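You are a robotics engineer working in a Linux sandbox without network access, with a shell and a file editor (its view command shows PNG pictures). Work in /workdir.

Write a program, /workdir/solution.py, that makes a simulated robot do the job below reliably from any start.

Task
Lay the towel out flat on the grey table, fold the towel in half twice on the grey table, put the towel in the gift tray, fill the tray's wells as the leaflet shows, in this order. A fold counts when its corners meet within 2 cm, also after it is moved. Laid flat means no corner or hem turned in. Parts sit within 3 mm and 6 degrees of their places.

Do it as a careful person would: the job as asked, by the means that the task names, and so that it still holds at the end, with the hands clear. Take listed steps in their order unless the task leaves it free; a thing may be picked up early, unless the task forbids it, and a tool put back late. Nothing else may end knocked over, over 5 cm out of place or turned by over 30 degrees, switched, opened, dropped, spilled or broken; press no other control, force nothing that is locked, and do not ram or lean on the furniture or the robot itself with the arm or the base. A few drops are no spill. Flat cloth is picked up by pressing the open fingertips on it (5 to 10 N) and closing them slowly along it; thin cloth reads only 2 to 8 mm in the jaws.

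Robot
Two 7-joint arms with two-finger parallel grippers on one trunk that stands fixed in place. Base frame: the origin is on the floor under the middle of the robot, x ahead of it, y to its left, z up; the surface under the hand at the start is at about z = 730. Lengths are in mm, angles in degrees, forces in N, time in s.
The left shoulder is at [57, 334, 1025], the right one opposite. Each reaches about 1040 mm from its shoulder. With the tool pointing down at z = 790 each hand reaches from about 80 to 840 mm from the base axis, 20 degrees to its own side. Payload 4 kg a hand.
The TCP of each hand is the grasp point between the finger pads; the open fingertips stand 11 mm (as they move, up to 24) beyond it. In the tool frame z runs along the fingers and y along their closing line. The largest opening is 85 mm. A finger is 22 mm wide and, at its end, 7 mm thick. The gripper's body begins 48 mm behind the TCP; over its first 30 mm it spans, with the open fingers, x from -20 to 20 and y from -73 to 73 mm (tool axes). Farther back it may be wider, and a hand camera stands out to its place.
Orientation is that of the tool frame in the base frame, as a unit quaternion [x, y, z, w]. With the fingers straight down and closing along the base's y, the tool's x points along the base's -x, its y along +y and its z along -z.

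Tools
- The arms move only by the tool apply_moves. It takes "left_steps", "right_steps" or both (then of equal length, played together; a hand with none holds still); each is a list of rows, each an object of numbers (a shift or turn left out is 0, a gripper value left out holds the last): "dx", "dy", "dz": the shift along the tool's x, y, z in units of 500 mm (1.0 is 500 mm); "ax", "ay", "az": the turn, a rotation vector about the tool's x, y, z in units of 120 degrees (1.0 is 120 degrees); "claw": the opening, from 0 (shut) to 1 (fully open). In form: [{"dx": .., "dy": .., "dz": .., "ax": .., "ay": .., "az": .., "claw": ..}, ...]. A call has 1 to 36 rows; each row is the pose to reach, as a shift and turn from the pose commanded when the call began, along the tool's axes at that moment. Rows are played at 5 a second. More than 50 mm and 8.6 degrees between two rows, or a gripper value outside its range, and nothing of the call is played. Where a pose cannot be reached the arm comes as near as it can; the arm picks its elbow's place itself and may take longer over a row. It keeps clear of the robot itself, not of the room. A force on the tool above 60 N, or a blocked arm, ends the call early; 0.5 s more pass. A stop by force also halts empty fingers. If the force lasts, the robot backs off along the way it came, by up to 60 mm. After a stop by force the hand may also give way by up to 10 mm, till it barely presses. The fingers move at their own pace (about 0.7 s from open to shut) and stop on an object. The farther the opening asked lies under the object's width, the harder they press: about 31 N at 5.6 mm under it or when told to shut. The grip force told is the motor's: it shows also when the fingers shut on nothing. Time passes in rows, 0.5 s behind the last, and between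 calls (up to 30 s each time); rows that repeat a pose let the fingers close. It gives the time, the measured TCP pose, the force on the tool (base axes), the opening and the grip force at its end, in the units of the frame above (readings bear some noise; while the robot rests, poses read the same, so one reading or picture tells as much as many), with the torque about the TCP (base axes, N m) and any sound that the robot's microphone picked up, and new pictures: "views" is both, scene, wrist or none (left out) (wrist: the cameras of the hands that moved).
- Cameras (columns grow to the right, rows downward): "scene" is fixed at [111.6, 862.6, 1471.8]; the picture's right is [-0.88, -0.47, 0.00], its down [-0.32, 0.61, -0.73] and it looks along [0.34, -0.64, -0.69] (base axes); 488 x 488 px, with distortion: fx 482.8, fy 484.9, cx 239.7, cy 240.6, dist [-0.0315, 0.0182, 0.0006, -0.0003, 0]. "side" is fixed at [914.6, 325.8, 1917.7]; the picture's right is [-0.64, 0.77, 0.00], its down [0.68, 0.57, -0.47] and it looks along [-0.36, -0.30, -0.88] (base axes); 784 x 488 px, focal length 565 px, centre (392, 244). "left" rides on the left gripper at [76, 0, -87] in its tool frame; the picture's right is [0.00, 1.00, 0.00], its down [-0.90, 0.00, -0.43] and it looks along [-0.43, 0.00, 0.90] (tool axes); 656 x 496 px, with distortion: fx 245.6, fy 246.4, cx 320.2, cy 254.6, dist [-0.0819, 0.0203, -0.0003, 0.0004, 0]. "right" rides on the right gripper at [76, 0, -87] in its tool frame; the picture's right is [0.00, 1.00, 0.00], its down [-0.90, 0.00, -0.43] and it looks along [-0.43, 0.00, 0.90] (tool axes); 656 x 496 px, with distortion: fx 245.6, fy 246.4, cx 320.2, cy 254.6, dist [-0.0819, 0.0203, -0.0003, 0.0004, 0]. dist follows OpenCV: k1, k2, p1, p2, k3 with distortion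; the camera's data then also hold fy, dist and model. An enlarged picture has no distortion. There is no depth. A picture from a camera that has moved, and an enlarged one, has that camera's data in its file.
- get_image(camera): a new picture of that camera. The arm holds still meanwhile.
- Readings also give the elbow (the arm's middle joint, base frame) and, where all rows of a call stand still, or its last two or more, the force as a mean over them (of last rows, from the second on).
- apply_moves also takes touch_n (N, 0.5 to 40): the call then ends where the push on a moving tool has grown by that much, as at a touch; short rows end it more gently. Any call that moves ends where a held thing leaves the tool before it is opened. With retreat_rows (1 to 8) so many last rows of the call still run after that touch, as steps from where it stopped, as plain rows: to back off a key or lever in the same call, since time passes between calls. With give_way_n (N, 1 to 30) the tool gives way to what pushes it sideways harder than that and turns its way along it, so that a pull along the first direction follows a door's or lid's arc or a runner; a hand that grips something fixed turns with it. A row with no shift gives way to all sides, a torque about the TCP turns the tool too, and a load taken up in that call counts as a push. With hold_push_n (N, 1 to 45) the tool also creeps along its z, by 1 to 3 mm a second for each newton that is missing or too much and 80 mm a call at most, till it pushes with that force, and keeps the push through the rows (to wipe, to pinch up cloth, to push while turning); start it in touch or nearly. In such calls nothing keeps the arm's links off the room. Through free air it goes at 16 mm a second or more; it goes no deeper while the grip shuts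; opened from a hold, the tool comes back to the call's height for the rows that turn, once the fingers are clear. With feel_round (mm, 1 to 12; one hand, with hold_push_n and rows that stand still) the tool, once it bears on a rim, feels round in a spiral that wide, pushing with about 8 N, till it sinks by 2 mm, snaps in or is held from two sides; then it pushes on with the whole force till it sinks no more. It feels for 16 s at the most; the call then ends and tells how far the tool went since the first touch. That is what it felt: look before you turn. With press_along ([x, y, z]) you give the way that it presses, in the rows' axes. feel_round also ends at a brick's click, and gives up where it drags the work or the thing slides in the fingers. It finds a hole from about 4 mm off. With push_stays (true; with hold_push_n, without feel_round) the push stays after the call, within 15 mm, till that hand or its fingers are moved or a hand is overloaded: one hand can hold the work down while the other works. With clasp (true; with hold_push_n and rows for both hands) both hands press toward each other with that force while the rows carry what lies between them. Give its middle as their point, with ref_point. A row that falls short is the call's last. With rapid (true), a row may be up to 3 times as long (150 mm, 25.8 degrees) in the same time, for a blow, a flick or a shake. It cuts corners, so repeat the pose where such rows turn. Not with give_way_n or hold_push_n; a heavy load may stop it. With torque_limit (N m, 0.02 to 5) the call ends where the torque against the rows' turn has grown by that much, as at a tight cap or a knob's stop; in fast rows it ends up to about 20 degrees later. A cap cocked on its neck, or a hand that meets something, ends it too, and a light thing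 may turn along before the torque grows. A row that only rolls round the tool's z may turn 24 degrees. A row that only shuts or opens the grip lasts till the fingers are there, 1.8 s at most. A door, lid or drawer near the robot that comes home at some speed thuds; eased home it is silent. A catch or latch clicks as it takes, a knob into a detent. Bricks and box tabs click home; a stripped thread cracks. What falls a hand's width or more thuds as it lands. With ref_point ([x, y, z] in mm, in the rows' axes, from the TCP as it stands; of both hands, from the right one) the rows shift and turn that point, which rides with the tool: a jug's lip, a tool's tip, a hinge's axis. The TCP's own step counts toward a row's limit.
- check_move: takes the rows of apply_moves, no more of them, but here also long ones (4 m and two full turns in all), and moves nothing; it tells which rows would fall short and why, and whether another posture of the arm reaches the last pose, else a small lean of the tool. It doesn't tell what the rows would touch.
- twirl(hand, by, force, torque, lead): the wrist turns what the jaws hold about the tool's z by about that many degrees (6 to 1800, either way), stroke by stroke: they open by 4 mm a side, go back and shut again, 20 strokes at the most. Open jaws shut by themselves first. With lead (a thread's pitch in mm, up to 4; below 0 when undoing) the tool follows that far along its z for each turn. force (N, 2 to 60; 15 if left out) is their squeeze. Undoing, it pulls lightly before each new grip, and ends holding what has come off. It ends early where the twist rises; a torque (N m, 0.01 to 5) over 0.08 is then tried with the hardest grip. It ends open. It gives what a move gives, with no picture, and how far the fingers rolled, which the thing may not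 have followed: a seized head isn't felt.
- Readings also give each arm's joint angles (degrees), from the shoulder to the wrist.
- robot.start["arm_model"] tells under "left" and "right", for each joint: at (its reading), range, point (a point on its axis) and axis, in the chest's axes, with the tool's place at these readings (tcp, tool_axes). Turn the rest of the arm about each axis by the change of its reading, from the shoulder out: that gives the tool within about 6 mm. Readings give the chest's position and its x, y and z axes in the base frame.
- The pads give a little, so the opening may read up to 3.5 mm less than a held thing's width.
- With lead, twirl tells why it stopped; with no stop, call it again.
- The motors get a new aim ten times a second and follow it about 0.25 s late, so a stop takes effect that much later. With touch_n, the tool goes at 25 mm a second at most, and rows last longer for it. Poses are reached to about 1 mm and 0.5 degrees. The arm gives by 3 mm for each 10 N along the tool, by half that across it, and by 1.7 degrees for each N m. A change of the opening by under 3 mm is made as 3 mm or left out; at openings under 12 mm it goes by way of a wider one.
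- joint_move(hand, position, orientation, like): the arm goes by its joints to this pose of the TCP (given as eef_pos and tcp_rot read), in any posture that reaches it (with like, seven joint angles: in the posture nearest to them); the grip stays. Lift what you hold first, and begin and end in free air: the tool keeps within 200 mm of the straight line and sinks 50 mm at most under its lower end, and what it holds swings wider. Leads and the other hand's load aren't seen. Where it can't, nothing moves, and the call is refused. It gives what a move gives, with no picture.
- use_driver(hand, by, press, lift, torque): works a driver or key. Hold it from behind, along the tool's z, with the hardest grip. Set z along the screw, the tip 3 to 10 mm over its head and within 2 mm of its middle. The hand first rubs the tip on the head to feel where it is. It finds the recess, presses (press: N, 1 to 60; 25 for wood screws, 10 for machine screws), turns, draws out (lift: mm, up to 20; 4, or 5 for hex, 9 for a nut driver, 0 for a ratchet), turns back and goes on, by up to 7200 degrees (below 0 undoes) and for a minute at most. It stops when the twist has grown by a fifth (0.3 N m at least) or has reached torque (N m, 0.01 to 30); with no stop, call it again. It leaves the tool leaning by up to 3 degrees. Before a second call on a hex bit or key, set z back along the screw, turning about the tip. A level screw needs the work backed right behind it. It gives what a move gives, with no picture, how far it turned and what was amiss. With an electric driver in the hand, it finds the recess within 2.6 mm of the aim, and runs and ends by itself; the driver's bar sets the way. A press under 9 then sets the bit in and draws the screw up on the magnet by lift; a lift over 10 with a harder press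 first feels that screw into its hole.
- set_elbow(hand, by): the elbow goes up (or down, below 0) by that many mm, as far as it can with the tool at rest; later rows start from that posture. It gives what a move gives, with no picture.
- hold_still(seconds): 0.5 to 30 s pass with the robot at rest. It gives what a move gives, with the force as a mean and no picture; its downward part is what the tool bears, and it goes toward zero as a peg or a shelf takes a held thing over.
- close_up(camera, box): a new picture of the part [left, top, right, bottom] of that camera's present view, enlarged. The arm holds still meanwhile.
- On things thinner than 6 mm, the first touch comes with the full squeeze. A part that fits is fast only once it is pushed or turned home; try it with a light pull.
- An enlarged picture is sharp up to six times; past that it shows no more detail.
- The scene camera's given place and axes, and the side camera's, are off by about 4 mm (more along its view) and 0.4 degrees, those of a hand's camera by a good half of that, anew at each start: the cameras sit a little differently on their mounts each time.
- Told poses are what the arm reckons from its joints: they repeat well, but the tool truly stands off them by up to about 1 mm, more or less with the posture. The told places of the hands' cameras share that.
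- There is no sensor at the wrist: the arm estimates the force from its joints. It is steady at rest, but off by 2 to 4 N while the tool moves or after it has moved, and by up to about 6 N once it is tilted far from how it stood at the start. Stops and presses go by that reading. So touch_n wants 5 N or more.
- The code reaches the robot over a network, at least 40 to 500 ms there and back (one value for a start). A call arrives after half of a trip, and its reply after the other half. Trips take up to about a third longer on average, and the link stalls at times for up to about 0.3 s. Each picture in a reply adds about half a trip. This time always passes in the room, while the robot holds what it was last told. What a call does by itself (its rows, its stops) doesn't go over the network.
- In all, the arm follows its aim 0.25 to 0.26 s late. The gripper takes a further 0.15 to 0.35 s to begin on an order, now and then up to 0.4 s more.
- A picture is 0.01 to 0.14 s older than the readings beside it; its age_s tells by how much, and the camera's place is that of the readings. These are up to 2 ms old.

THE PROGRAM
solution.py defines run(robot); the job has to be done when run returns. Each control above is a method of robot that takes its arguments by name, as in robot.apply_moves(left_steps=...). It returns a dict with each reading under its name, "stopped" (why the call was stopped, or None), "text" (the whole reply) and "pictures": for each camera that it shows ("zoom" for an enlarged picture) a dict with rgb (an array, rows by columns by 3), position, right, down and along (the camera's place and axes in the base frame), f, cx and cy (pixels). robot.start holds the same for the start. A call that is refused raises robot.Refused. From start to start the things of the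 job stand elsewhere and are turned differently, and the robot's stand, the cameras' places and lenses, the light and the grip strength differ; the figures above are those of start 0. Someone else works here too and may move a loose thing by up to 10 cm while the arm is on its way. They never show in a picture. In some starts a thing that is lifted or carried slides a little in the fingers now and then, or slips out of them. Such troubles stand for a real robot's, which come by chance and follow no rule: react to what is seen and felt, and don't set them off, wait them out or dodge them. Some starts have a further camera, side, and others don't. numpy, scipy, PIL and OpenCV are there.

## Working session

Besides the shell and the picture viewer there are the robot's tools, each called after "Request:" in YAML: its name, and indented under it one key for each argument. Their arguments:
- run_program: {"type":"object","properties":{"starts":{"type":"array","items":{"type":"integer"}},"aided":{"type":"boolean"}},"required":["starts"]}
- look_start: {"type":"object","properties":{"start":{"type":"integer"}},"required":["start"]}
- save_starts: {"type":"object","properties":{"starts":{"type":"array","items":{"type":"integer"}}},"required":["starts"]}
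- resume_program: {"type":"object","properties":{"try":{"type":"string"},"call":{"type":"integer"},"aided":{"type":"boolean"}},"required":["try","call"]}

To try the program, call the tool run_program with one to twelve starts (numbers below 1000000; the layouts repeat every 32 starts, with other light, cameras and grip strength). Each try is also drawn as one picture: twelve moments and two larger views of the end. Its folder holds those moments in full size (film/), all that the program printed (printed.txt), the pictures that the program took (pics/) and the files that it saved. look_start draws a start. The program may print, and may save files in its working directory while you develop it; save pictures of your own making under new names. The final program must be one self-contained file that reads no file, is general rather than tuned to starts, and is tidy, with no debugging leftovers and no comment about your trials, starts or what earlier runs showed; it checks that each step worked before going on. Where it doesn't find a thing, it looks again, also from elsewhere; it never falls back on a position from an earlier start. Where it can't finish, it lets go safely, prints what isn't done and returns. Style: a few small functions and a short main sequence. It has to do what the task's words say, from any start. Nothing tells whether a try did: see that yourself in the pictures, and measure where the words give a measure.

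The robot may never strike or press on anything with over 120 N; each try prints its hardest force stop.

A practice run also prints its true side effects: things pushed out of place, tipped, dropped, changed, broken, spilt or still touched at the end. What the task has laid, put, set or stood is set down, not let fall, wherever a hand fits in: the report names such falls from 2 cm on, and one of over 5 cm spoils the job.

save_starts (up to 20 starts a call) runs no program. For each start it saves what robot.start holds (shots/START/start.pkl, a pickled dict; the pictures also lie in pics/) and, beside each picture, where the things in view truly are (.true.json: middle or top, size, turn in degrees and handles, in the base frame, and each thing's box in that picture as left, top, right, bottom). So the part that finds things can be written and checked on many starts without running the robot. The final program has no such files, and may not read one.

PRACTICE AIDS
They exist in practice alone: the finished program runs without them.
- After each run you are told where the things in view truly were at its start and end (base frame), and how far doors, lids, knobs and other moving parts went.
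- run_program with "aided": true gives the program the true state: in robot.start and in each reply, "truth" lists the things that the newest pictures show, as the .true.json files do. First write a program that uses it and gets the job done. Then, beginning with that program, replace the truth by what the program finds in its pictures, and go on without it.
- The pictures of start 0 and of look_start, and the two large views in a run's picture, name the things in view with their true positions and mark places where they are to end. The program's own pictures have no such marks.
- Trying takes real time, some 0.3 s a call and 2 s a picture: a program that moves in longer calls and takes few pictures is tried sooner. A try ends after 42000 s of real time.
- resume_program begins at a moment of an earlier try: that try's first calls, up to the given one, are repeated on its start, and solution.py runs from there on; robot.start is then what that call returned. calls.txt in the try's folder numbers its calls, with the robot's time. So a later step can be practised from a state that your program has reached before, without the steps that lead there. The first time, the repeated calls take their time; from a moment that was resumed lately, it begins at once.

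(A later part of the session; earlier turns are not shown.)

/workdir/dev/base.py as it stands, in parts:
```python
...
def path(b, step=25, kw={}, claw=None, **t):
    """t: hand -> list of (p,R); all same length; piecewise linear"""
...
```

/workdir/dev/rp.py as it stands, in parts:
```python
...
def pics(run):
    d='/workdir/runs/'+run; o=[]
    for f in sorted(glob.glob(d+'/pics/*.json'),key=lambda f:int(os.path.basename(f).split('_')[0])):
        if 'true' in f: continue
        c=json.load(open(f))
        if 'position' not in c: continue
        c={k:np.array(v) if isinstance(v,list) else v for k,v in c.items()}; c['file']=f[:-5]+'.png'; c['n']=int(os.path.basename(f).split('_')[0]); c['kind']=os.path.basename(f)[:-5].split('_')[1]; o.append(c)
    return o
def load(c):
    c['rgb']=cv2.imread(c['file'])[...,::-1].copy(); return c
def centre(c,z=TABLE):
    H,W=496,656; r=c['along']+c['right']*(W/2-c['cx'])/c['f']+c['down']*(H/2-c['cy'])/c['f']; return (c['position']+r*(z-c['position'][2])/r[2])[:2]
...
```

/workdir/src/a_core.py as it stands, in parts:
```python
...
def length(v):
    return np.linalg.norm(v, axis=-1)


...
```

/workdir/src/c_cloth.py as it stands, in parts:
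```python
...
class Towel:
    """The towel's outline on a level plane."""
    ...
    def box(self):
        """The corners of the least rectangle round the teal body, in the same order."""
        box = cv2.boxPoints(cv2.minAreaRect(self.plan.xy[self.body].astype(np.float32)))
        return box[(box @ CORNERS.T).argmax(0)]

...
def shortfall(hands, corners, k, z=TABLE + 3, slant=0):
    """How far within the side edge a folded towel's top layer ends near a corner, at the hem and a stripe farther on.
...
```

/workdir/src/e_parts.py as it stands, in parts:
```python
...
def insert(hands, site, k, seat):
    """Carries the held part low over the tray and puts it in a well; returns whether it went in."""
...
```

Request:
run_program:
  starts: [210,212,213,214,215,216,217,218,219,220,221,222]
  aided: false

```text
start 210: the program ran to its end; ended at 3215 s after 1412 calls; force stops 0; side effects: none; picture: runs/146_start210/film.png
truly, at the start (base frame, mm): towel middle [403.0, -114.0, 753.0], its own corners [[364.0, -22.0, 731.0], [364.0, -145.0, 731.0], [377.0, -246.0, 748.0], [490.0, -91.0, 731.0]], 19% lying open; grey table top [515.0, -145.0, 730.0], turned -90.0 degrees; gift tray top [375.0, -449.0, 735.0], turned -90.0 degrees; cedar block middle [251.0, 187.0, 752.0], turned 45.0 degrees; cedar block middle [484.0, 92.0, 752.0], turned -65.0 degrees; soap bar middle [550.0, 121.0, 752.0], turned 113.0 degrees; teal mending spool middle [343.0, 165.0, 753.0], turned 164.0 degrees; yellow mending spool middle [469.0, 266.0, 753.0], turned -75.0 degrees; cream mending spool middle [239.0, 10.0, 753.0], turned -137.0 degrees; gift tray leaflet middle [706.0, -390.0, 863.0], turned -87.0 degrees; gift tray middle [375.0, -475.0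, 745.0], turned -90.0 degrees; stretcher middle [430.0, -732.0, 747.0], turned 0.0 degrees
truly, at the end (base frame, mm): towel middle [372.0, 14.0, 735.0], its own corners [[302.0, 116.0, 731.0], [301.0, 104.0, 742.0], [297.0, 107.0, 731.0], [296.0, 98.0, 734.0]], 26% lying open; grey table top [515.0, -145.0, 730.0], turned -90.0 degrees; gift tray top [375.0, -444.0, 735.0], turned -91.0 degrees; cedar block middle [552.0, 261.0, 752.0], turned 75.0 degrees; cedar block middle [626.0, 156.0, 752.0], turned -52.0 degrees; soap bar middle [636.0, 248.0, 752.0], turned 129.0 degrees; teal mending spool middle [341.0, 261.0, 753.0], turned -179.0 degrees; yellow mending spool middle [469.0, 266.0, 753.0], turned -75.0 degrees; cream mending spool middle [402.0, 322.0, 753.0], turned -78.0 degrees
Beginning anew at 810 s: the corners did not meet in the second fold.
Beginning anew at 1316 s: the folds came apart on the way to the tray.
Beginning anew at 1950 s: the corners did not meet in the second fold.
Beginning anew at 2220 s: the hands did not hold the towel through the second fold.
Beginning anew at 2800 s: the corners did not meet in the second fold.
Beginning anew at 3204 s: the corners did not meet in the second fold.
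Not done: folding and packing the towel, filling the wells (the towel would not lie flat and fold evenly).

start 212: the program ran to its end; ended at 901 s after 434 calls; force stops 0; side effects: none; picture: runs/146_start212/film.png
truly, at the start (base frame, mm): towel middle [484.0, 94.0, 753.0], its own corners [[462.0, 194.0, 739.0], [444.0, 107.0, 731.0], [433.0, -15.0, 733.0], [578.0, 149.0, 731.0]], 22% lying open; grey table top [565.0, 5.0, 730.0], turned -90.0 degrees; gift tray top [425.0, -299.0, 735.0], turned -90.0 degrees; cedar block middle [370.0, 342.0, 752.0], turned -162.0 degrees; cedar block middle [311.0, 316.0, 752.0], turned -40.0 degrees; soap bar middle [426.0, 263.0, 752.0], turned 3.0 degrees; teal mending spool middle [335.0, 401.0, 753.0], turned 8.0 degrees; yellow mending spool middle [462.0, 389.0, 753.0], turned 90.0 degrees; cream mending spool middle [674.0, 270.0, 753.0], turned 144.0 degrees; gift tray leaflet middle [757.0, -105.0, 863.0], turned -89.0 degrees; gift tray middle [425.0, -325.0, 745.0], turned -90.0 degrees
truly, at the end (base frame, mm): towel middle [409.0, -314.0, 740.0], its own corners [[315.0, -242.0, 738.0], [317.0, -245.0, 736.0], [317.0, -235.0, 743.0], [316.0, -235.0, 739.0]], 25% lying open; grey table top [565.0, 5.0, 730.0], turned -90.0 degrees; gift tray top [425.0, -299.0, 735.0], turned -90.0 degrees; cedar block middle [473.0, -438.0, 762.0], turned -180.0 degrees; cedar block middle [433.0, -439.0, 762.0], turned -90.0 degrees; soap bar middle [526.0, -438.0, 762.0], turned 90.0 degrees; teal mending spool middle [311.0, -438.0, 763.0], turned -42.0 degrees; yellow mending spool middle [351.0, -438.0, 763.0], turned 52.0 degrees; cream mending spool middle [393.0, -438.0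, 763.0], turned 113.0 degrees; gift tray middle [425.0, -325.0, 745.0], turned -90.0 degrees; stretcher middle [480.0, -582.0, 747.0], turned 0.0 degrees; loom beam middle [474.0, -640.0, 743.0], turned -90.0 degrees; hand wheel middle [300.0, -610.0, 761.0], turned 90.0 degrees; cross rail middle [480.0, -698.0, 736.0], turned 0.0 degrees; keeper strip middle [480.0, -750.0, 735.0], turned -90.0 degrees; thumb nut middle [300.0, -680.0, 736.0], turned -90.0 degrees
Done: the folded towel is in the gift tray and the six wells are filled.

start 213: the program ran to its end; ended at 839 s after 411 calls; force stops 0; side effects: none; picture: runs/146_start213/film.png
truly, at the start (base frame, mm): towel middle [392.0, 44.0, 756.0], its own corners [[353.0, 164.0, 734.0], [344.0, 38.0, 731.0], [363.0, -91.0, 733.0], [486.0, 87.0, 731.0]], 21% lying open; grey table top [515.0, -45.0, 730.0], turned -90.0 degrees; gift tray top [375.0, -349.0, 735.0], turned -90.0 degrees; cedar block middle [533.0, 213.0, 752.0], turned -95.0 degrees; cedar block middle [371.0, 204.0, 752.0], turned -92.0 degrees; soap bar middle [435.0, 423.0, 752.0], turned 87.0 degrees; teal mending spool middle [539.0, 297.0, 753.0], turned -105.0 degrees; yellow mending spool middle [342.0, 263.0, 753.0], turned 57.0 degrees; cream mending spool middle [608.0, 337.0, 753.0], turned -95.0 degrees; gift tray leaflet middle [644.0, -306.0, 863.0], turned -91.0 degrees; gift tray middle [375.0, -375.0, 745.0], turned -90.0 degrees
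truly, at the end (base frame, mm): towel middle [364.0, -368.0, 740.0], its own corners [[263.0, -304.0, 737.0], [265.0, -301.0, 736.0], [265.0, -302.0, 743.0], [264.0, -301.0, 741.0]], 24% lying open; grey table top [515.0, -45.0, 730.0], turned -90.0 degrees; gift tray top [375.0, -349.0, 735.0], turned -90.0 degrees; cedar block middle [385.0, -488.0, 762.0], turned -90.0 degrees; cedar block middle [425.0, -488.0, 762.0], turned -90.0 degrees; soap bar middle [476.0, -489.0, 762.0], turned 90.0 degrees; teal mending spool middle [262.0, -488.0, 763.0], turned -141.0 degrees; yellow mending spool middle [303.0, -489.0, 763.0], turned 27.0 degrees; cream mending spool middle [343.0, -489.0, 763.0], turned -136.0 degrees; gift tray middle [375.0, -375.0, 745.0], turned -90.0 degrees; stretcher middle [430.0, -632.0, 747.0], turned 0.0 degrees; gift tray leaflet middle [644.0, -306.0, 863.0], turned -91.0 degrees; loom beam middle [424.0, -690.0, 743.0], turned -90.0 degrees; hand wheel middle [250.0, -660.0, 761.0], turned 90.0 degrees; cross rail middle [430.0, -748.0, 736.0], turned 0.0 degrees; keeper strip middle [430.0, -800.0, 735.0], turned -90.0 degrees
Done: the folded towel is in the gift tray and the six wells are filled.

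start 214: the program ran to its end; ended at 808 s after 404 calls; force stops 0; side effects: none; picture: runs/146_start214/film.png
truly, at the start (base frame, mm): towel middle [576.0, 51.0, 752.0], its own corners [[590.0, 168.0, 736.0], [540.0, 40.0, 731.0], [532.0, -47.0, 783.0], [669.0, 89.0, 731.0]], 20% lying open; gift tray top [475.0, -249.0, 735.0], turned -90.0 degrees; cedar block middle [369.0, 294.0, 752.0], turned 116.0 degrees; cedar block middle [544.0, 421.0, 752.0], turned -22.0 degrees; soap bar middle [435.0, 342.0, 752.0], turned 169.0 degrees; teal mending spool middle [629.0, 298.0, 753.0], turned -98.0 degrees; yellow mending spool middle [501.0, 329.0, 753.0], turned 156.0 degrees; cream mending spool middle [338.0, 414.0, 753.0], turned 80.0 degrees; gift tray middle [475.0, -275.0, 745.0], turned -90.0 degrees; gift tray leaflet middle [785.0, -171.0, 863.0], turned -99.0 degrees
truly, at the end (base frame, mm): towel middle [463.0, -259.0, 740.0], its own corners [[369.0, -187.0, 739.0], [370.0, -186.0, 737.0], [362.0, -193.0, 743.0], [362.0, -186.0, 742.0]], 26% lying open; grey table top [615.0, 55.0, 730.0], turned -90.0 degrees; gift tray top [475.0, -249.0, 735.0], turned -90.0 degrees; cedar block middle [523.0, -389.0, 762.0], turned 90.0 degrees; cedar block middle [483.0, -389.0, 762.0], turned -90.0 degrees; soap bar middle [575.0, -390.0, 762.0], turned 90.0 degrees; teal mending spool middle [360.0, -388.0, 763.0], turned -127.0 degrees; yellow mending spool middle [401.0, -390.0, 763.0], turned 125.0 degrees; cream mending spool middle [442.0, -390.0, 763.0], turned 32.0 degrees; gift tray middle [475.0, -275.0, 745.0], turned -90.0 degrees; stretcher middle [530.0, -532.0, 747.0], turned 0.0 degrees; loom beam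 middle [524.0, -590.0, 743.0], turned -90.0 degrees; gift tray leaflet middle [785.0, -171.0, 863.0], turned -99.0 degrees; hand wheel middle [350.0, -560.0, 761.0], turned 90.0 degrees; cross rail middle [530.0, -648.0, 736.0], turned 0.0 degrees; keeper strip middle [530.0, -700.0, 735.0], turned -90.0 degrees
Done: the folded towel is in the gift tray and the six wells are filled.

start 215: the program ran to its end; ended at 912 s after 441 calls; force stops 0; side effects: none; picture: runs/146_start215/film.png
truly, at the start (base frame, mm): towel middle [392.0, -114.0, 751.0], its own corners [[381.0, -12.0, 731.0], [357.0, -120.0, 731.0], [330.0, -241.0, 735.0], [421.0, -87.0, 731.0]], 20% lying open; grey table top [565.0, -195.0, 730.0], turned -90.0 degrees; gift tray top [425.0, -499.0, 735.0], turned -90.0 degrees; cedar block middle [351.0, 117.0, 752.0], turned 35.0 degrees; cedar block middle [354.0, 203.0, 752.0], turned 96.0 degrees; soap bar middle [464.0, 166.0, 752.0], turned 60.0 degrees; teal mending spool middle [618.0, 206.0, 753.0], turned -159.0 degrees; yellow mending spool middle [697.0, 110.0, 753.0], turned -80.0 degrees; cream mending spool middle [602.0, -36.0, 753.0], turned 102.0 degrees; gift tray leaflet middle [720.0, -465.0, 863.0], turned -87.0 degrees; gift tray middle [425.0, -525.0, 745.0], turned -90.0 degrees
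truly, at the end (base frame, mm): towel middle [410.0, -490.0, 739.0], its own corners [[326.0, -407.0, 746.0], [324.0, -403.0, 745.0], [324.0, -406.0, 738.0], [321.0, -405.0, 736.0]], 26% lying open; grey table top [565.0, -195.0, 730.0], turned -90.0 degrees; gift tray top [426.0, -491.0, 735.0], turned -89.0 degrees; cedar block middle [477.0, -630.0, 762.0], turned 1.0 degrees; cedar block middle [436.0, -630.0, 762.0], turned 91.0 degrees; soap bar middle [528.0, -630.0, 762.0], turned 91.0 degrees; teal mending spool middle [313.0, -632.0, 763.0], turned 179.0 degrees; yellow mending spool middle [353.0, -631.0, 763.0], turned -97.0 degrees; cream mending spool middle [395.0, -631.0, 763.0], turned 100.0 degrees; gift tray middle [426.0, -517.0, 745.0], turned -89.0 degrees; stretcher middle [480.0, -782.0, 747.0], turned 0.0 degrees; gift tray leaflet middle [720.0, -465.0, 863.0], turned -87.0 degrees; loom beam middle [474.0, -840.0, 743.0], turned -90.0 degrees; hand wheel middle [300.0, -810.0, 761.0], turned 90.0 degrees; cross rail middle [480.0, -898.0, 736.0], turned 0.0 degrees; keeper strip middle [480.0, -950.0, 735.0], turned -90.0 degrees
Done: the folded towel is in the gift tray and the six wells are filled.

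start 216: the program ran to its end; ended at 3111 s after 1265 calls; force stops 0; side effects: none; picture: runs/146_start216/film.png
truly, at the start (base frame, mm): towel middle [549.0, -28.0, 752.0], its own corners [[571.0, 80.0, 731.0], [506.0, -35.0, 731.0], [442.0, -136.0, 731.0], [601.0, 15.0, 731.0]], 21% lying open; grey table top [615.0, -45.0, 730.0], turned -90.0 degrees; gift tray top [475.0, -349.0, 735.0], turned -90.0 degrees; cedar block middle [427.0, 353.0, 752.0], turned -21.0 degrees; cedar block middle [449.0, 283.0, 752.0], turned -99.0 degrees; soap bar middle [493.0, 399.0, 752.0], turned 71.0 degrees; teal mending spool middle [659.0, 214.0, 753.0], turned -62.0 degrees; yellow mending spool middle [347.0, 159.0, 753.0], turned 47.0 degrees; cream mending spool middle [474.0, 211.0, 753.0], turned -58.0 degrees; gift tray leaflet middle [769.0, -184.0, 863.0], turned -99.0 degrees; gift tray middle [475.0, -375.0, 745.0], turned -90.0 degrees
truly, at the end (base frame, mm): towel middle [476.0, 61.0, 735.0], its own corners [[384.0, 148.0, 744.0], [386.0, 122.0, 740.0], [388.0, 138.0, 732.0], [382.0, 137.0, 733.0]], 26% lying open; grey table top [615.0, -45.0, 730.0], turned -90.0 degrees; gift tray top [475.0, -349.0, 735.0], turned -90.0 degrees; cedar block middle [427.0, 353.0, 752.0], turned -21.0 degrees; cedar block middle [637.0, 387.0, 752.0], turned -87.0 degrees; soap bar middle [493.0, 399.0, 752.0], turned 71.0 degrees; teal mending spool middle [727.0, 237.0, 753.0], turned -59.0 degrees; yellow mending spool middle [352.0, 387.0, 753.0], turned 89.0 degrees; cream mending spool middle [562.0, 357.0, 753.0], turned -39.0 degrees; gift tray middle [475.0, -375.0, 745.0], turned -90.0 degrees; hand wheel middle [350.0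, -660.0, 761.0], turned 90.0 degrees; stretcher middle [530.0, -632.0, 747.0], turned 0.0 degrees; loom beam middle [524.0, -690.0, 743.0], turned -90.0 degrees
Beginning anew at 436 s: the corners did not meet in the second fold.
Beginning anew at 692 s: the hands did not hold the towel through the first fold.
Beginning anew at 898 s: the corners did not meet in the second fold.
Beginning anew at 1157 s: the second fold came out askew.
Beginning anew at 1543 s: the corners did not meet in the second fold.
Beginning anew at 1762 s: the first fold came out uneven.
Beginning anew at 2213 s: the second fold came out askew.
Beginning anew at 3102 s: the corners did not meet in the second fold.
Not done: folding and packing the towel, filling the wells (the towel would not lie flat and fold evenly).

start 217: the program ran to its end; ended at 1072 s after 451 calls; force stops 0; side effects: none; picture: runs/146_start217/film.png
truly, at the start (base frame, mm): towel middle [522.0, 42.0, 754.0], its own corners [[481.0, 149.0, 744.0], [481.0, 29.0, 731.0], [505.0, -106.0, 731.0], [569.0, 122.0, 731.0]], 21% lying open; grey table top [615.0, -45.0, 730.0], turned -90.0 degrees; gift tray top [475.0, -349.0, 735.0], turned -90.0 degrees; cedar block middle [488.0, 232.0, 752.0], turned 132.0 degrees; cedar block middle [692.0, 320.0, 752.0], turned -126.0 degrees; soap bar middle [520.0, 349.0, 752.0], turned -159.0 degrees; teal mending spool middle [386.0, 241.0, 753.0], turned 133.0 degrees; yellow mending spool middle [543.0, 285.0, 753.0], turned 155.0 degrees; cream mending spool middle [339.0, 166.0, 753.0], turned -167.0 degrees; gift tray middle [475.0, -375.0, 745.0], turned -90.0 degrees; gift tray leaflet middle [784.0, -202.0, 863.0], turned -88.0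 degrees
truly, at the end (base frame, mm): towel middle [465.0, -362.0, 741.0], its own corners [[368.0, -290.0, 739.0], [383.0, -304.0, 752.0], [363.0, -300.0, 736.0], [364.0, -297.0, 736.0]], 25% lying open; grey table top [615.0, -45.0, 730.0], turned -90.0 degrees; gift tray top [475.0, -349.0, 735.0], turned -90.0 degrees; cedar block middle [484.0, -489.0, 762.0], turned 89.0 degrees; cedar block middle [524.0, -490.0, 762.0], turned -180.0 degrees; soap bar middle [576.0, -489.0, 762.0], turned -90.0 degrees; teal mending spool middle [360.0, -488.0, 763.0], turned 114.0 degrees; yellow mending spool middle [402.0, -489.0, 763.0], turned 124.0 degrees; cream mending spool middle [444.0, -489.0, 763.0], turned -169.0 degrees; gift tray middle [475.0, -375.0, 745.0], turned -90.0 degrees; stretcher middle [530.0, -632.0, 747.0], turned 0.0 degrees; loom beam middle [524.0, -690.0, 743.0], turned -90.0 degrees; cross rail middle [530.0, -748.0, 736.0], turned 0.0 degrees; hand wheel middle [350.0, -660.0, 761.0], turned 90.0 degrees; gift tray leaflet middle [784.0, -202.0, 863.0], turned -88.0 degrees; keeper strip middle [530.0, -800.0, 735.0], turned -90.0 degrees
Done: the folded towel is in the gift tray and the six wells are filled.

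start 218: the program ran to its end; ended at 3023 s after 1143 calls; force stops 0; side effects: none; picture: runs/146_start218/film.png
truly, at the start (base frame, mm): towel middle [414.0, -1.0, 753.0], its own corners [[404.0, 143.0, 737.0], [375.0, 1.0, 731.0], [326.0, -24.0, 731.0], [517.0, 6.0, 731.0]], 20% lying open; grey table top [565.0, 5.0, 730.0], turned -90.0 degrees; gift tray top [425.0, -299.0, 735.0], turned -90.0 degrees; cedar block middle [479.0, 286.0, 752.0], turned 26.0 degrees; cedar block middle [300.0, 400.0, 752.0], turned 58.0 degrees; soap bar middle [378.0, 249.0, 752.0], turned -126.0 degrees; teal mending spool middle [540.0, 374.0, 753.0], turned 180.0 degrees; yellow mending spool middle [599.0, 299.0, 753.0], turned -43.0 degrees; cream mending spool middle [511.0, 446.0, 753.0], turned 46.0 degrees; gift tray leaflet middle [707.0, -87.0, 863.0], turned -83.0 degrees; gift tray middle [425.0, -325.0, 745.0], turned -90.0 degrees
truly, at the end (base frame, mm): towel middle [480.0, 48.0, 736.0], its own corners [[310.0, 207.0, 731.0], [517.0, 16.0, 731.0], [508.0, -151.0, 733.0], [510.0, 231.0, 736.0]], 50% lying open; grey table top [565.0, 5.0, 730.0], turned -90.0 degrees; gift tray top [425.0, -299.0, 735.0], turned -90.0 degrees; cedar block middle [437.0, 405.0, 752.0], turned 34.0 degrees; cedar block middle [300.0, 400.0, 752.0], turned 58.0 degrees; soap bar middle [362.0, 452.0, 752.0], turned -90.0 degrees; teal mending spool middle [587.0, 407.0, 753.0], turned -178.0 degrees; yellow mending spool middle [677.0, 302.0, 753.0], turned -41.0 degrees; cream mending spool middle [511.0, 446.0, 753.0], turned 46.0 degrees; gift tray middle [425.0, -325.0, 745.0], turned -90.0 degrees; stretcher middle [480.0, -582.0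, 747.0], turned 0.0 degrees; hand wheel middle [300.0, -610.0, 761.0], turned 90.0 degrees; gift tray leaflet middle [714.0, -88.0, 863.0], turned -84.0 degrees; loom beam middle [474.0, -640.0, 743.0], turned -90.0 degrees
Beginning anew at 456 s: the corners did not meet in the second fold.
Beginning anew at 652 s: the first fold came out uneven.
Beginning anew at 1200 s: the first fold came out uneven.
Beginning anew at 1636 s: the corners did not meet in the second fold.
Beginning anew at 2340 s: the corners did not meet in the second fold.
Beginning anew at 2524 s: the first fold came out uneven.
Beginning anew at 2845 s: the second fold came out askew.
Not done: folding and packing the towel, filling the wells (the towel would not lie flat and fold evenly).

start 219: the program ran to its end; ended at 3018 s after 1375 calls; force stops 0; side effects: none; picture: runs/146_start219/film.png
truly, at the start (base frame, mm): towel middle [527.0, 14.0, 755.0], its own corners [[507.0, 94.0, 731.0], [489.0, 9.0, 731.0], [467.0, -109.0, 737.0], [637.0, 31.0, 731.0]], 20% lying open; grey table top [615.0, -45.0, 730.0], turned -90.0 degrees; gift tray top [475.0, -349.0, 735.0], turned -90.0 degrees; cedar block middle [557.0, 341.0, 752.0], turned 139.0 degrees; cedar block middle [354.0, 295.0, 752.0], turned -163.0 degrees; soap bar middle [421.0, 208.0, 752.0], turned -127.0 degrees; teal mending spool middle [631.0, 242.0, 753.0], turned -95.0 degrees; yellow mending spool middle [417.0, 371.0, 753.0], turned -5.0 degrees; cream mending spool middle [823.0, 243.0, 753.0], turned -25.0 degrees; gift tray middle [475.0, -375.0, 745.0], turned -90.0 degrees; gift tray leaflet middle [813.0, -315.0, 863.0], turned -85.0 degrees
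truly, at the end (base frame, mm): towel middle [531.0, 3.0, 738.0], its own corners [[379.0, 189.0, 737.0], [490.0, -173.0, 731.0], [546.0, -189.0, 734.0], [575.0, 190.0, 735.0]], 57% lying open; grey table top [615.0, -45.0, 730.0], turned -90.0 degrees; gift tray top [475.0, -349.0, 735.0], turned -90.0 degrees; cedar block middle [557.0, 341.0, 752.0], turned 139.0 degrees; cedar block middle [337.0, 410.0, 752.0], turned -140.0 degrees; soap bar middle [501.0, 397.0, 752.0], turned -86.0 degrees; teal mending spool middle [726.0, 248.0, 753.0], turned -93.0 degrees; yellow mending spool middle [417.0, 371.0, 753.0], turned -5.0 degrees; cream mending spool middle [823.0, 243.0, 753.0], turned -25.0 degrees; gift tray middle [475.0, -375.0, 745.0], turned -90.0 degrees; hand wheel middle [350.0, -660.0, 761.0], turned 90.0 degrees; stretcher middle [530.0, -632.0, 747.0], turned 0.0 degrees; loom beam middle [524.0, -690.0, 743.0], turned -90.0 degrees
Beginning anew at 435 s: the corners did not meet in the second fold.
Beginning anew at 2036 s: the corners did not meet in the second fold.
Not done: folding and packing the towel, filling the wells (the towel would not lie flat and fold evenly).

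start 220: the program ran to its end; ended at 933 s after 450 calls; force stops 0; side effects: none; picture: runs/146_start220/film.png
truly, at the start (base frame, mm): towel middle [489.0, 81.0, 752.0], its own corners [[449.0, 175.0, 731.0], [456.0, 46.0, 731.0], [466.0, -61.0, 735.0], [506.0, 122.0, 731.0]], 19% lying open; grey table top [615.0, 55.0, 730.0], turned -90.0 degrees; gift tray top [475.0, -249.0, 735.0], turned -90.0 degrees; cedar block middle [536.0, 359.0, 752.0], turned 168.0 degrees; cedar block middle [730.0, 328.0, 752.0], turned -27.0 degrees; soap bar middle [320.0, 361.0, 752.0], turned 175.0 degrees; teal mending spool middle [563.0, 290.0, 753.0], turned 106.0 degrees; yellow mending spool middle [445.0, 300.0, 753.0], turned 165.0 degrees; cream mending spool middle [440.0, 377.0, 753.0], turned 171.0 degrees; gift tray leaflet middle [760.0, -117.0, 863.0], turned -81.0 degrees; gift tray middle [475.0, -275.0, 745.0], turned -90.0 degrees
truly, at the end (base frame, mm): towel middle [469.0, -265.0, 740.0], its own corners [[374.0, -189.0, 743.0], [377.0, -193.0, 752.0], [372.0, -191.0, 736.0], [374.0, -190.0, 737.0]], 25% lying open; grey table top [615.0, 55.0, 730.0], turned -90.0 degrees; gift tray top [475.0, -249.0, 735.0], turned -90.0 degrees; cedar block middle [525.0, -389.0, 762.0], turned 90.0 degrees; cedar block middle [485.0, -390.0, 762.0], turned -90.0 degrees; soap bar middle [576.0, -389.0, 762.0], turned 90.0 degrees; teal mending spool middle [361.0, -390.0, 763.0], turned 81.0 degrees; yellow mending spool middle [403.0, -390.0, 763.0], turned 130.0 degrees; cream mending spool middle [443.0, -390.0, 763.0], turned 130.0 degrees; gift tray middle [475.0, -275.0, 745.0], turned -90.0 degrees; stretcher middle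 [530.0, -532.0, 747.0], turned 0.0 degrees; loom beam middle [524.0, -590.0, 743.0], turned -90.0 degrees; cross rail middle [530.0, -648.0, 736.0], turned 0.0 degrees; hand wheel middle [350.0, -560.0, 761.0], turned 90.0 degrees; gift tray leaflet middle [760.0, -117.0, 863.0], turned -81.0 degrees; keeper strip middle [530.0, -700.0, 735.0], turned -90.0 degrees
Done: the folded towel is in the gift tray and the six wells are filled.

start 221: the program ran to its end; ended at 911 s after 426 calls; force stops 0; side effects: none; picture: runs/146_start221/film.png
truly, at the start (base frame, mm): towel middle [489.0, 115.0, 752.0], its own corners [[441.0, 204.0, 731.0], [453.0, 82.0, 731.0], [475.0, -13.0, 742.0], [567.0, 153.0, 731.0]], 20% lying open; grey table top [615.0, 55.0, 730.0], turned -90.0 degrees; gift tray top [475.0, -249.0, 735.0], turned -90.0 degrees; cedar block middle [427.0, 418.0, 752.0], turned 67.0 degrees; cedar block middle [384.0, 293.0, 752.0], turned 120.0 degrees; soap bar middle [628.0, 499.0, 752.0], turned 8.0 degrees; teal mending spool middle [568.0, 336.0, 753.0], turned 1.0 degrees; yellow mending spool middle [347.0, 198.0, 753.0], turned 153.0 degrees; cream mending spool middle [479.0, 405.0, 753.0], turned 79.0 degrees; gift tray middle [475.0, -275.0, 745.0], turned -90.0 degrees; gift tray leaflet middle [787.0, -174.0, 863.0], turned -85.0 degrees
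truly, at the end (base frame, mm): towel middle [459.0, -258.0, 739.0], its own corners [[366.0, -181.0, 742.0], [365.0, -181.0, 740.0], [362.0, -186.0, 747.0], [364.0, -180.0, 744.0]], 26% lying open; grey table top [615.0, 55.0, 730.0], turned -90.0 degrees; gift tray top [475.0, -249.0, 735.0], turned -90.0 degrees; cedar block middle [523.0, -389.0, 762.0], turned 0.0 degrees; cedar block middle [483.0, -390.0, 762.0], turned 90.0 degrees; soap bar middle [575.0, -389.0, 762.0], turned -90.0 degrees; teal mending spool middle [360.0, -389.0, 763.0], turned -31.0 degrees; yellow mending spool middle [402.0, -388.0, 763.0], turned 145.0 degrees; cream mending spool middle [442.0, -388.0, 763.0], turned 36.0 degrees; gift tray middle [475.0, -275.0, 745.0], turned -90.0 degrees; stretcher middle [530.0, -532.0, 747.0], turned 0.0 degrees; loom beam middle [524.0, -590.0, 743.0], turned -90.0 degrees; gift tray leaflet middle [787.0, -174.0, 863.0], turned -85.0 degrees; hand wheel middle [350.0, -560.0, 761.0], turned 90.0 degrees; cross rail middle [530.0, -648.0, 736.0], turned 0.0 degrees; keeper strip middle [530.0, -700.0, 735.0], turned -90.0 degrees
Done: the folded towel is in the gift tray and the six wells are filled.

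start 222: the program ran to its end; ended at 3018 s after 1288 calls; force stops 0; side effects: none; picture: runs/146_start222/film.png
truly, at the start (base frame, mm): towel middle [445.0, 4.0, 753.0], its own corners [[409.0, 100.0, 731.0], [420.0, -21.0, 731.0], [408.0, -119.0, 735.0], [454.0, 58.0, 731.0]], 19% lying open; grey table top [515.0, -95.0, 730.0], turned -90.0 degrees; gift tray top [375.0, -399.0, 735.0], turned -90.0 degrees; cedar block middle [341.0, 152.0, 752.0], turned 7.0 degrees; cedar block middle [535.0, 289.0, 752.0], turned -133.0 degrees; soap bar middle [258.0, 222.0, 752.0], turned 177.0 degrees; teal mending spool middle [291.0, 344.0, 753.0], turned 41.0 degrees; yellow mending spool middle [474.0, 336.0, 753.0], turned 19.0 degrees; cream mending spool middle [629.0, 213.0, 753.0], turned -144.0 degrees; gift tray leaflet middle [685.0, -305.0, 863.0], turned -77.0 degrees; gift tray middle [375.0, -425.0, 745.0], turned -90.0 degrees
truly, at the end (base frame, mm): towel middle [363.0, -23.0, 740.0], its own corners [[401.0, 135.0, 731.0], [275.0, -35.0, 733.0], [347.0, -212.0, 747.0], [368.0, 131.0, 741.0]], 34% lying open; grey table top [515.0, -95.0, 730.0], turned -90.0 degrees; gift tray top [373.0, -374.0, 735.0], turned -93.0 degrees; cedar block middle [369.0, 311.0, 752.0], turned 34.0 degrees; cedar block middle [535.0, 289.0, 752.0], turned -133.0 degrees; soap bar middle [550.0, 368.0, 752.0], turned -151.0 degrees; teal mending spool middle [291.0, 344.0, 753.0], turned 41.0 degrees; yellow mending spool middle [474.0, 336.0, 753.0], turned 19.0 degrees; cream mending spool middle [629.0, 213.0, 753.0], turned -144.0 degrees
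Beginning anew at 321 s: the second fold came out askew.
Beginning anew at 648 s: the corners did not meet in the second fold.
Beginning anew at 871 s: the hands did not hold the towel through the first fold.
Beginning anew at 1225 s: the folds came apart on the way to the tray.
Beginning anew at 1425 s: the first fold came out uneven.
Beginning anew at 2111 s: the corners did not meet in the second fold.
Beginning anew at 2397 s: the first fold came out uneven.
Beginning anew at 2959 s: the second fold came out askew.
Not done: folding and packing the towel, filling the wells (the towel would not lie flat and fold evenly).
```

```bash
cd /workdir; diff dev/clean_143.py dev/clean_146.py | grep -n "^[<>]" | cut -c1-150 | head -90; cat dev/rp.py; cat dev/mksol.sh; ls runs/146_start216 runs/146_start216/pics | head -30; head -20 runs/146_start216/calls.txt | cut -c1-200
```

```text
2:< TABLE = 730
4:> TABLE, LEAFLET_TOP = 730, 995
6:>         self.free_to = np.inf                    # beyond this x the leaflet may stand
8:<         steps = {hand + "_steps": [self.row(hand, p, opening) for p, opening in zip(part, np.broadcast_to(claw, len(part)))]
10:>         steps = {hand + "_steps": [self.row(hand, *aim) for aim in zip(part, np.broadcast_to(claw, len(part)))]
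12:<             start = self.aim[hand]
13:<             ways[hand] = [in_reach(hand, shifted(start, z=max(0, height - start[2]))),
14:<                           in_reach(hand, shifted(goal, z=max(0, height - goal[2]))), goal]
16:>             start, safe = self.aim[hand], height
17:>             if max(start[0], goal[0]) > self.free_to and abs(goal[1] - start[1]) > 90:
18:>                 safe = max(height, LEAFLET_TOP + 20)
19:>             ways[hand] = [in_reach(hand, shifted(end, z=max(0, safe - end[2]))) for end in (start, goal)] + [goal]
21:<         self.move({hand: [shifted(self.aim[hand], z=40), shifted(self.aim[hand], 90 * SIDE[hand] * Y, 40)] for hand in BOTH})
23:>         self.move({hand: [shifted(self.aim[hand], by * SIDE[hand] * Y, 40) for by in (0, 90)] for hand in BOTH})
25:<         self.far = self.tray[0] + TRAY[0] / 2 + 12
27:>         self.far = hands.free_to = self.tray[0] + TRAY[0] / 2 + 12
29:<     v = max((v + (x, y, 0, 0) for x, y in itertools.product(range(-16, 17, 2), repeat=2)), key=lambda u: contrast(u, 2.5))
31:>     nearby = [v + (x, y, 0, 0) for x, y in itertools.product(range(-16, 17, 2), repeat=2)]
32:>     v = max(nearby, key=lambda u: contrast(u, 2.5))
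34:<     """Poses for the hands at two places, closing across the line between them; close together, they keep back to back."""
36:>     """Poses for the hands at two places, closing across the line between them; back to back if these are close."""
38:<         path = ((340, 315, 0, 0), (340, 305, 0, 0), (340, 304, 0, 0), (330, 295, 0, 0), (240, 255, 0, 0), (150, 175, 0, 0),
39:<                 (15, 25, 0, -12), (-10, 14, 0, -15))
41:>         path = ((340, 315, 0, 0), (340, 305, 0, 0), (340, 304, 0, 0), (330, 295, 0, 0), (240, 255, 0, 0),
42:>                 (150, 175, 0, 0), (15, 25, 0, -12), (-10, 14, 0, -15))
44:<         hands.move({hand: in_reach(hand, pose(hands.aim[hand][:2] + by * Y, *hands.aim[hand][2:4])) for hand in held}, step=20)
46:>         hands.move({hand: in_reach(hand, pose(hands.aim[hand][:2] + by * Y, *hands.aim[hand][2:4]))
47:>                     for hand in held}, step=20)
49:<     path = [pair_of(*xy, up) for xy, up in ((spots, 30), (spots, 15), (spots, 5), (spots, -2), (goals, -2), (goals, 15))]
51:>     path = [pair_of(*spots, up) for up in (30, 15, 5, -2)] + [pair_of(*goals, up) for up in (-2, 15)]
53:<     The path gives distances before the goal, with heights. Returns whether both hands still hold the towel.
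55:>     The path gives distances before the goal, with heights. Where the arms meet as they rise, the hands turn lower down.
56:>     Returns whether both hands still hold the towel.
58:<     rising = [(middle, hang / 2, gap)] + [(middle, hang, turning(t * turn) @ gap) for t in (0, .33, .67, 1)]
60:<     stopped = lead(hands, rising + landing[:1], rigid=True, wait=10) or lead(hands, landing[1:], step, rigid=True)
61:<     return not stopped and len(holding(hands)) == 2
63:>     for shares in (((.5, 0), (1, 0), (1, .33), (1, .67)), ((.6, .1), (.65, .4), (.9, .7))):
64:>         rising = [(middle, up * hang, turning(t * turn) @ gap) for up, t in (*shares, (1, 1))]
65:>         if not lead(hands, rising + landing[:1], rigid=True, wait=10):
66:>             return not lead(hands, landing[1:], step, rigid=True) and len(holding(hands)) == 2
67:>     return False
69:<     """The colour of a standing spool's thread, if the camera sees past its flange."""
71:>     """The colour of a standing spool's thread, if the camera sees past its flange and it is not washed out."""
73:<     places = places[length(places - xy) > 18]
74:<     return [[np.median(plan.at(image, places)) for image in tints(plan.rgb)[1:]]] if len(places) > 5 else []
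76:>     places = places[(length(places - xy) > 18) & (plan.at(plan.rgb[..., 1], places) < 240)]
77:>     return [[np.median(plan.at(image, places)) for image in tints(plan.rgb)[1:]]] if len(places) > 9 else []
79:<     return merged(parts + [p for name in SPOOLS if name in fallen for p in lying_spools_in(cam, low, high, name, parts)])
81:>     lying = [p for name in SPOOLS if name in fallen for p in lying_spools_in(cam, low, high, name, parts)]
82:>     return merged(parts + lying)
83:> 
84:> 
85:> def kind_of(name):
86:>     return "spool" if name in SPOOLS else name
88:< def named(parts, wanted):
89:<     """No more of the surest parts than are wanted; the spools get the names that suit their threads best."""
90:<     names = [name for name in wanted if name in SPOOLS]
91:<     spools = [p for p in parts if p.kind == "spool"][:len(names)]
93:> def likeliest(parts, wanted):
94:>     """No more of the surest parts of each kind than are wanted."""
95:>     kinds = list(map(kind_of, wanted))
96:>     return [part for kind in dict.fromkeys(kinds) for part in [p for p in parts if p.kind == kind][:kinds.count(kind)]]
97:> 
98:> 
99:> def name_spools(spools, names):
100:>     """Gives the spools the names that suit their threads best; a single one of unknown colour gets the last name."""
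102:<     order = min(itertools.permutations(names, len(known)),
104:>     order = min(itertools.permutations(names),
106:<     for part, name in zip(known, order):
108:>     for part, name in zip(known + [p for p in spools if not p.threads and len(known) == len(names) - 1], order):
110:<     return spools + sum(([p for p in parts if p.kind == kind][:wanted.count(kind)] for kind in ("cedar", "soap")), [])
112:> CLEAR_OF_TRUNK = 260         # a raised hand keeps at least this far ahead
114:> def look_at_thread(hands, spool):
115:>     """Looks at a spool from one side after another till the colour of its thread is seen."""
116:>     low, high = spool.xy - 60, spool.xy + 60
117:>     for aside in 170 * heading(np.array([180, 90, -90, 45, -45, 0])).T - 60 * X:
118:>         if not spool.threads and (spool.xy + aside)[0] > CLEAR_OF_TRUNK:
119:>             cam = hands.look("left" if spool.xy[1] > -150 else "right", low, high, 400, aside=aside)
120:>             spool.threads = sum((p.threads for p in spools_in(cam, low, high) if length(p.xy - spool.xy) < 20), [])
121:> 
122:> 
124:<         parts = named(seen, wanted)
125:<         if sorted(part.name for part in parts) == sorted(wanted) and max(part.doubt for part in parts) < 1.5:
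127:>         parts = likeliest(seen, wanted)
128:>         if len(parts) == len(wanted) and max(part.doubt for part in parts) < 1.5:
130:>     spools = [part for part in parts if part.kind == "spool"]
131:>     for spool in spools:
132:>         look_at_thread(hands, spool)
133:>     name_spools(spools, [name for name in wanted if name in SPOOLS])
135:< def clearance(part, others, goal):
import sys,glob,json,os,re,numpy as np,cv2
sys.path.insert(0,'/workdir/dev'); import sol
from sol import *
def pics(run):
    d='/workdir/runs/'+run; o=[]
    for f in sorted(glob.glob(d+'/pics/*.json'),key=lambda f:int(os.path.basename(f).split('_')[0])):
        if 'true' in f: continue
        c=json.load(open(f))
        if 'position' not in c: continue
        c={k:np.array(v) if isinstance(v,list) else v for k,v in c.items()}; c['file']=f[:-5]+'.png'; c['n']=int(os.path.basename(f).split('_')[0]); c['kind']=os.path.basename(f)[:-5].split('_')[1]; o.append(c)
    return o
def load(c):
    c['rgb']=cv2.imread(c['file'])[...,::-1].copy(); return c
def centre(c,z=TABLE):
    H,W=496,656; r=c['along']+c['right']*(W/2-c['cx'])/c['f']+c['down']*(H/2-c['cy'])/c['f']; return (c['position']+r*(z-c['position'][2])/r[2])[:2]
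if __name__=='__main__':
    lo=int(sys.argv[2]) if len(sys.argv)>2 else 0; hi=int(sys.argv[3]) if len(sys.argv)>3 else 9999
    for c in pics(sys.argv[1]):
        if c['kind']=='zoom' and lo<=c['n']<=hi and abs(c['position'][2]-1132)<14:
            load(c); m=c['position'][:2]-(60,0); low,high=m-(185,200),m+(185,260)
            P=parts_in(c,low,high,())
            print(c['n'],c['position'][:2].round(),' '.join('%s(%d,%d)d%.1f%s'%(p.kind[:2],*p.xy,p.doubt,np.round(p.threads,2).tolist() if p.kind=='spool' else '') for p in P))
#!/bin/bash
cd /workdir; cat src/a_core.py src/b_site.py src/c_cloth.py src/d_seeparts.py src/e_parts.py src/f_main.py > dev/sol.py
runs/146_start216:
calls.txt
film
film.png
pics
printed.txt
solution.py

runs/146_start216/pics:
000_left.json
000_left.png
000_right.json
000_right.png
000_scene.json
000_scene.png
000_side.json
000_side.png
003_right.json
003_right.png
005_left.json
005_left.png
007_zoom.json
007_zoom.png
010_zoom.json
010_zoom.png
012_zoom.json
012_zoom.png
015_zoom.json
015_zoom.png
026_zoom.json
1 5.8 s apply_moves
2 6.1 s get_image
3 8.3 s apply_moves
4 8.5 s get_image
5 10.3 s apply_moves
6 10.6 s close_up
7 13.9 s apply_moves
8 14.1 s close_up
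9 17.6 s apply_moves
10 17.8 s close_up
11 20.5 s apply_moves
12 20.7 s close_up
13 22.1 s apply_moves
14 23.4 s apply_moves
15 25.5 s apply_moves
16 26.5 s apply_moves
17 30.0 s apply_moves
18 31.4 s apply_moves
19 32.7 s apply_moves
20 35.0 s apply_moves
```

```bash
cd /workdir; dev/mksol.sh; cat > dev/ev.py <<'EOF'
import sys; sys.path.insert(0,'/workdir/dev')
from rp import *
TR={'210':(375,-475),'212':(425,-325),'213':(375,-375),'214':(475,-275),'215':(425,-525),'216':(475,-375),'217':(475,-375),'218':(425,-325),'219':(475,-375),'220':(475,-275),'221':(475,-275),'222':(375,-425)}
run=sys.argv[1]; tx,ty=TR[run[-3:]]
low,high=(tx-210,ty+113),(tx+183,ty+693)
for c in pics(run):
    if c['kind']=='zoom': print(c['n'],(c['position']-(0,0,730)).round().astype(int),centre(c).round().astype(int),'f%d'%c['f'],end=' | ')
EOF
python3 dev/ev.py 146_start216 | cut -c1-3000
```

```text
7 [507 263 401] [488 263] f447 | 10 [778 264 406] [762 264] f477 | 12 [473 384 401] [480 210] f1293 | 15 [412 124 220] [363 160] f536 | 26 [547 193 220] [486 220] f605 | 38 [733 203 220] [669 227] f642 | 49 [524 275 218] [458 295] f657 | 61 [527  27 431] [507  27] f374 | 94 [527  27 431] [509  25] f372 | 111 [526  27 431] [507  28] f376 | 134 [527  27 431] [506  28] f376 | 148 [527  26 430] [507  27] f373 | 152 [526  27 431] [505  26] f376 | 155 [463 -45 480] [463 -25] f350 | 157 [463  99 480] [463  81] f350 | 171 [463 -45 480] [463 -26] f349 | 173 [463  99 480] [463  81] f350 | 175 [ 442 -145  288] [ 405 -145] f1310 | 177 [443 113 290] [406 114] f1321 | 185 [463 -45 480] [465 -26] f350 | 188 [462  99 480] [465  80] f348 | 190 [ 437 -138  288] [ 399 -138] f1320 | 192 [444 117 290] [405 117] f1329 | 212 [527  27 431] [507  26] f375 | 215 [442 266 291] [405 116] f1241 | 222 [447 262 291] [410 113]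 f1252 | 230 [447 270 291] [410 120] f1263 | 236 [447 294 290] [410 144] f1252 | 244 [449 290 291] [412 141] f1253 | 248 [528  27 430] [509  27] f372 | 266 [527  27 430] [507  29] f373 | 281 [527  27 430] [507  29] f376 | 293 [527  27 430] [510  25] f372 | 298 [526  27 431] [508  28] f375 | 304 [527  28 430] [507  29] f373 | 316 [527  27 430] [507  29] f374 | 320 [527  27 431] [506  27] f375 | 332 [527  27 430] [509  26] f373 | 337 [527  27 430] [507  29] f373 | 343 [527  27 430] [507  27] f371 | 345 [463 -44 480] [465 -26] f349 | 347 [462 100 480] [462  81] f350 | 356 [527  27 429] [508  29] f372 | 368 [526  27 430] [507  27] f375 | 372 [526  28 430] [507  28] f373 | 374 [463 -44 480] [464 -26] f349 | 376 [462  99 480] [461  81] f350 | 388 [463 -44 479] [463 -27] f349 | 390 [463  99 480] [463  83] f350 | 392 [ 460 -146  287] [ 422 -146] f1298 | 394 [453 111 289] [415 111] f1320 | 412 [519  34 435] [506  31] f380 | 414 [404 296 290] [403 145] f1143 | 422 [406 290 289] [404 139] f1143 | 429 [404 297 289] [403 147] f1143 | 435 [400 311 289] [399 159] f1143 | 442 [526  27 432] [508  28] f375 | 454 [526  28 431] [508  29] f373 | 470 [526  27 431] [506  27] f375 | 482 [527  27 431] [507  27] f375 | 486 [526  27 431] [506  30] f376 | 488 [462 -44 481] [463 -28] f351 | 490 [462  98 481] [462  81] f351 | 502 [462 -44 481] [464 -29] f352 | 504 [462  99 481] [462  82] f351 | 506 [ 440 -138  287] [ 402 -138] f1310 | 508 [443 116 291] [405 116] f1320 | 515 [462 -44 482] [464 -29] f352 | 517 [463  99 481] [461  79] f348 | 519 [ 431 -126  287] [ 394 -126] f1298 | 521 [443 120 291] [405 121] f1329 | 540 [526  27 431] [506  30] f375 | 543 [526  27 431] [507  29] f374 | 558 [526  27 431] [507  30] f375 | 573 [527  27 430] [508  26] f372 | 590 [526  28 431] [506  29] f374 | 605 [527  28 431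] [507  30] f375 | 616 [527  27 430] [508  29] f373 | 620 [526  27 431] [508  27] f374 | 630 [526  27 431] [507  27] f375 | 633 [463 -44 481] [464 -29] f351 | 635 [463  99 481] [461  80] f348 | 646 [463 -44 480] [463 -28] f350 | 648 [463 100 480] [463  81] f349 | 650 [ 445 -148  286] [ 40
```

```bash
cd /workdir; cat > dev/ev.py <<'EOF'
import sys; sys.path.insert(0,'/workdir/dev')
from rp import *
TR={'210':(375,-475),'212':(425,-325),'213':(375,-375),'214':(475,-275),'215':(425,-525),'216':(475,-375),'217':(475,-375),'218':(425,-325),'219':(475,-375),'220':(475,-275),'221':(475,-275),'222':(375,-425)}
class Fake:
    def look(s,*a,**k): return s.cam
def seqs(run):
    tx,ty=TR[run[-3:]] if run[-3:] in TR else TRAYS[run]
    Z=[c for c in pics(run) if c['kind']=='zoom']; out=[]; prev=None; cur=None
    for c in Z:
        h=c['position'][2]-730; m=centre(c)
        if abs(h-290)<8 and c['position'][1]-m[1]>100 and c['f']>1000:
            if cur is None: cur=[prev]; out.append(cur)
            cur.append(c)
        else: cur=None; prev=c
    res=[]
    for s in out:
        v=load(s[0]); intray=v['position'][2]-730<380
        if intray: mid=centre(v); t=Towel(v,mid-180,mid+180,743)
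        else: t=Towel(v,(tx-210,ty+113),(tx+183,ty+693))
        corners=t.box(); F=Fake(); row=[]
        for c in s[1:]:
            F.cam=load(c); a,b,corner=shortfall(F,corners,3,732+5*intray,.5); row.append((c,a,b,corner,corners.copy())); corners=corners+corner-corners[3]
        res.append((intray,v,t,row))
    return res
if __name__=='__main__':
  for run in sys.argv[1:]:
    rows=[]
    for intray,v,t,row in seqs(run):
        b=t.box(); print(run,'T' if intray else ' ',v['n'],length(b[0]-b[[1,3]]).round(),' '.join('%.0f/%.0f(%+.0f)'%(a,b_,(corner-cs[3])[1]) for c,a,b_,corner,cs in row))
        ims=[]
        for c,a,b_,corner,cs in row:
            im=c['rgb'][...,::-1].copy(); cv2.putText(im,'%d %.0f/%.0f'%(c['n'],a,b_),(10,50),0,1.6,(0,0,255),4); ims.append(cv2.resize(im,(262,198),interpolation=cv2.INTER_AREA))
        rows.append(np.hstack(ims+[np.zeros_like(ims[0])]*(7-len(ims))))
    if rows: cv2.imwrite('dev/ev_%s.jpg'%run[-3:],np.vstack(rows))
EOF
python3 dev/ev.py $(for s in 210 212 213 214 215 216 217 218 219 220 221 222; do echo 146_start$s; done)
```

```text
146_start210   400 [202. 149.] 18/24(-3) 10/16(+10) 8/18(+9) 12/20(+1) 6/24(+12) 8/17(+12)
146_start210   595 [198. 147.] 32/24(-0) 22/16(+2) 20/16(+10) 11/10(-5)
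146_start210 T 641 [213. 150.] 38/34(+2) 49/48(+19)
146_start210   902 [211. 147.] 34/30(-1) 12/15(+7) 8/13(+10) 12/16(+2) 8/15(+7) 6/16(+9)
146_start210   1270 [201. 149.] 20/31(-2) 13/26(+8) 4/10(+9) 12/16(+4) 10/15(+10) 9/16(+11)
146_start210   1453 [205. 154.] 33/30(-6) 28/28(+15) 24/26(+10) 15/21(+1) 14/24(+12)
146_start212   177 [201. 151.] 19/22(-3) 13/20(+10) 6/13(+13) 8/16(+0) 4/12(+5)
146_start212 T 234 [200. 143.] 16/16(-2) 10/14(+5) 2/8(+5)
146_start213 T 194 [ 78. 114.] 9/14(+5)
146_start213 T 209 [ 80. 110.] 7/13(+4)
146_start213 T 248 [207. 144.] 4/8(-4)
146_start214   202 [219. 153.] 8/8(-3) 8/10(+0)
146_start214 T 235 [211. 144.] 13/12(-2)
146_start215   179 [208. 156.] 19/22(-12) 8/12(+5) 10/12(-1)
146_start215 T 235 [207. 145.] 13/16(-4) 5/10(+3)
146_start216   212 [211. 151.] 25/22(-4) 22/24(+8) 24/24(+24) 18/22(-4) 18/24(+14)
146_start216   412 [209. 158.] 17/15(-7) 18/12(+8) 18/16(+13) 16/46(-3)
146_start216   684 [198. 150.] 26/38(-3) 14/21(+16) 0/28(+18)
146_start216   1335 [208. 159.] 34/46(-5)
146_start217   234 [209. 146.] 22/18(-0) 18/20(+10) 14/10(+6) 0/8(-2)
146_start217 T 282 [205. 141.] 25/15(+4) 13/6(+5)
146_start218   196 [201. 149.] 22/21(-1) 18/20(+10) 10/16(+11) 12/16(+0) 12/17(+9) 10/18(+5)
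146_start218   949 [203. 153.] 33/26(-3) 18/20(+20) 16/24(+14)
146_start219   230 [213. 151.] 26/26(-2) 21/21(+6) 19/21(+16) 15/18(-3) 17/21(+15)
146_start219   973 [211. 151.] 28/32(-7) 16/25(+18) 15/30(+20)
146_start220   224 [211. 150.] 27/26(+0) 18/20(+0) 10/11(+5) 8/10(-2)
146_start220 T 272 [201. 142.] 12/12(+0)
146_start221   210 [202. 151.] 12/10(-3) 12/14(+1) 9/11(+0)
146_start221 T 249 [199. 143.] 14/13(+2) 10/12(+8)
146_start222   338 [204. 160.] 2/58(-4)
146_start222 T 556 [199. 152.] 14/15(+2) 10/14(+17) 10/14(+0) 6/10(+18)
146_start222   947 [207. 149.] 29/19(-5) 31/17(+5) 26/13(+10) 21/14(-2) 22/16(+11) 22/18(+13)
```

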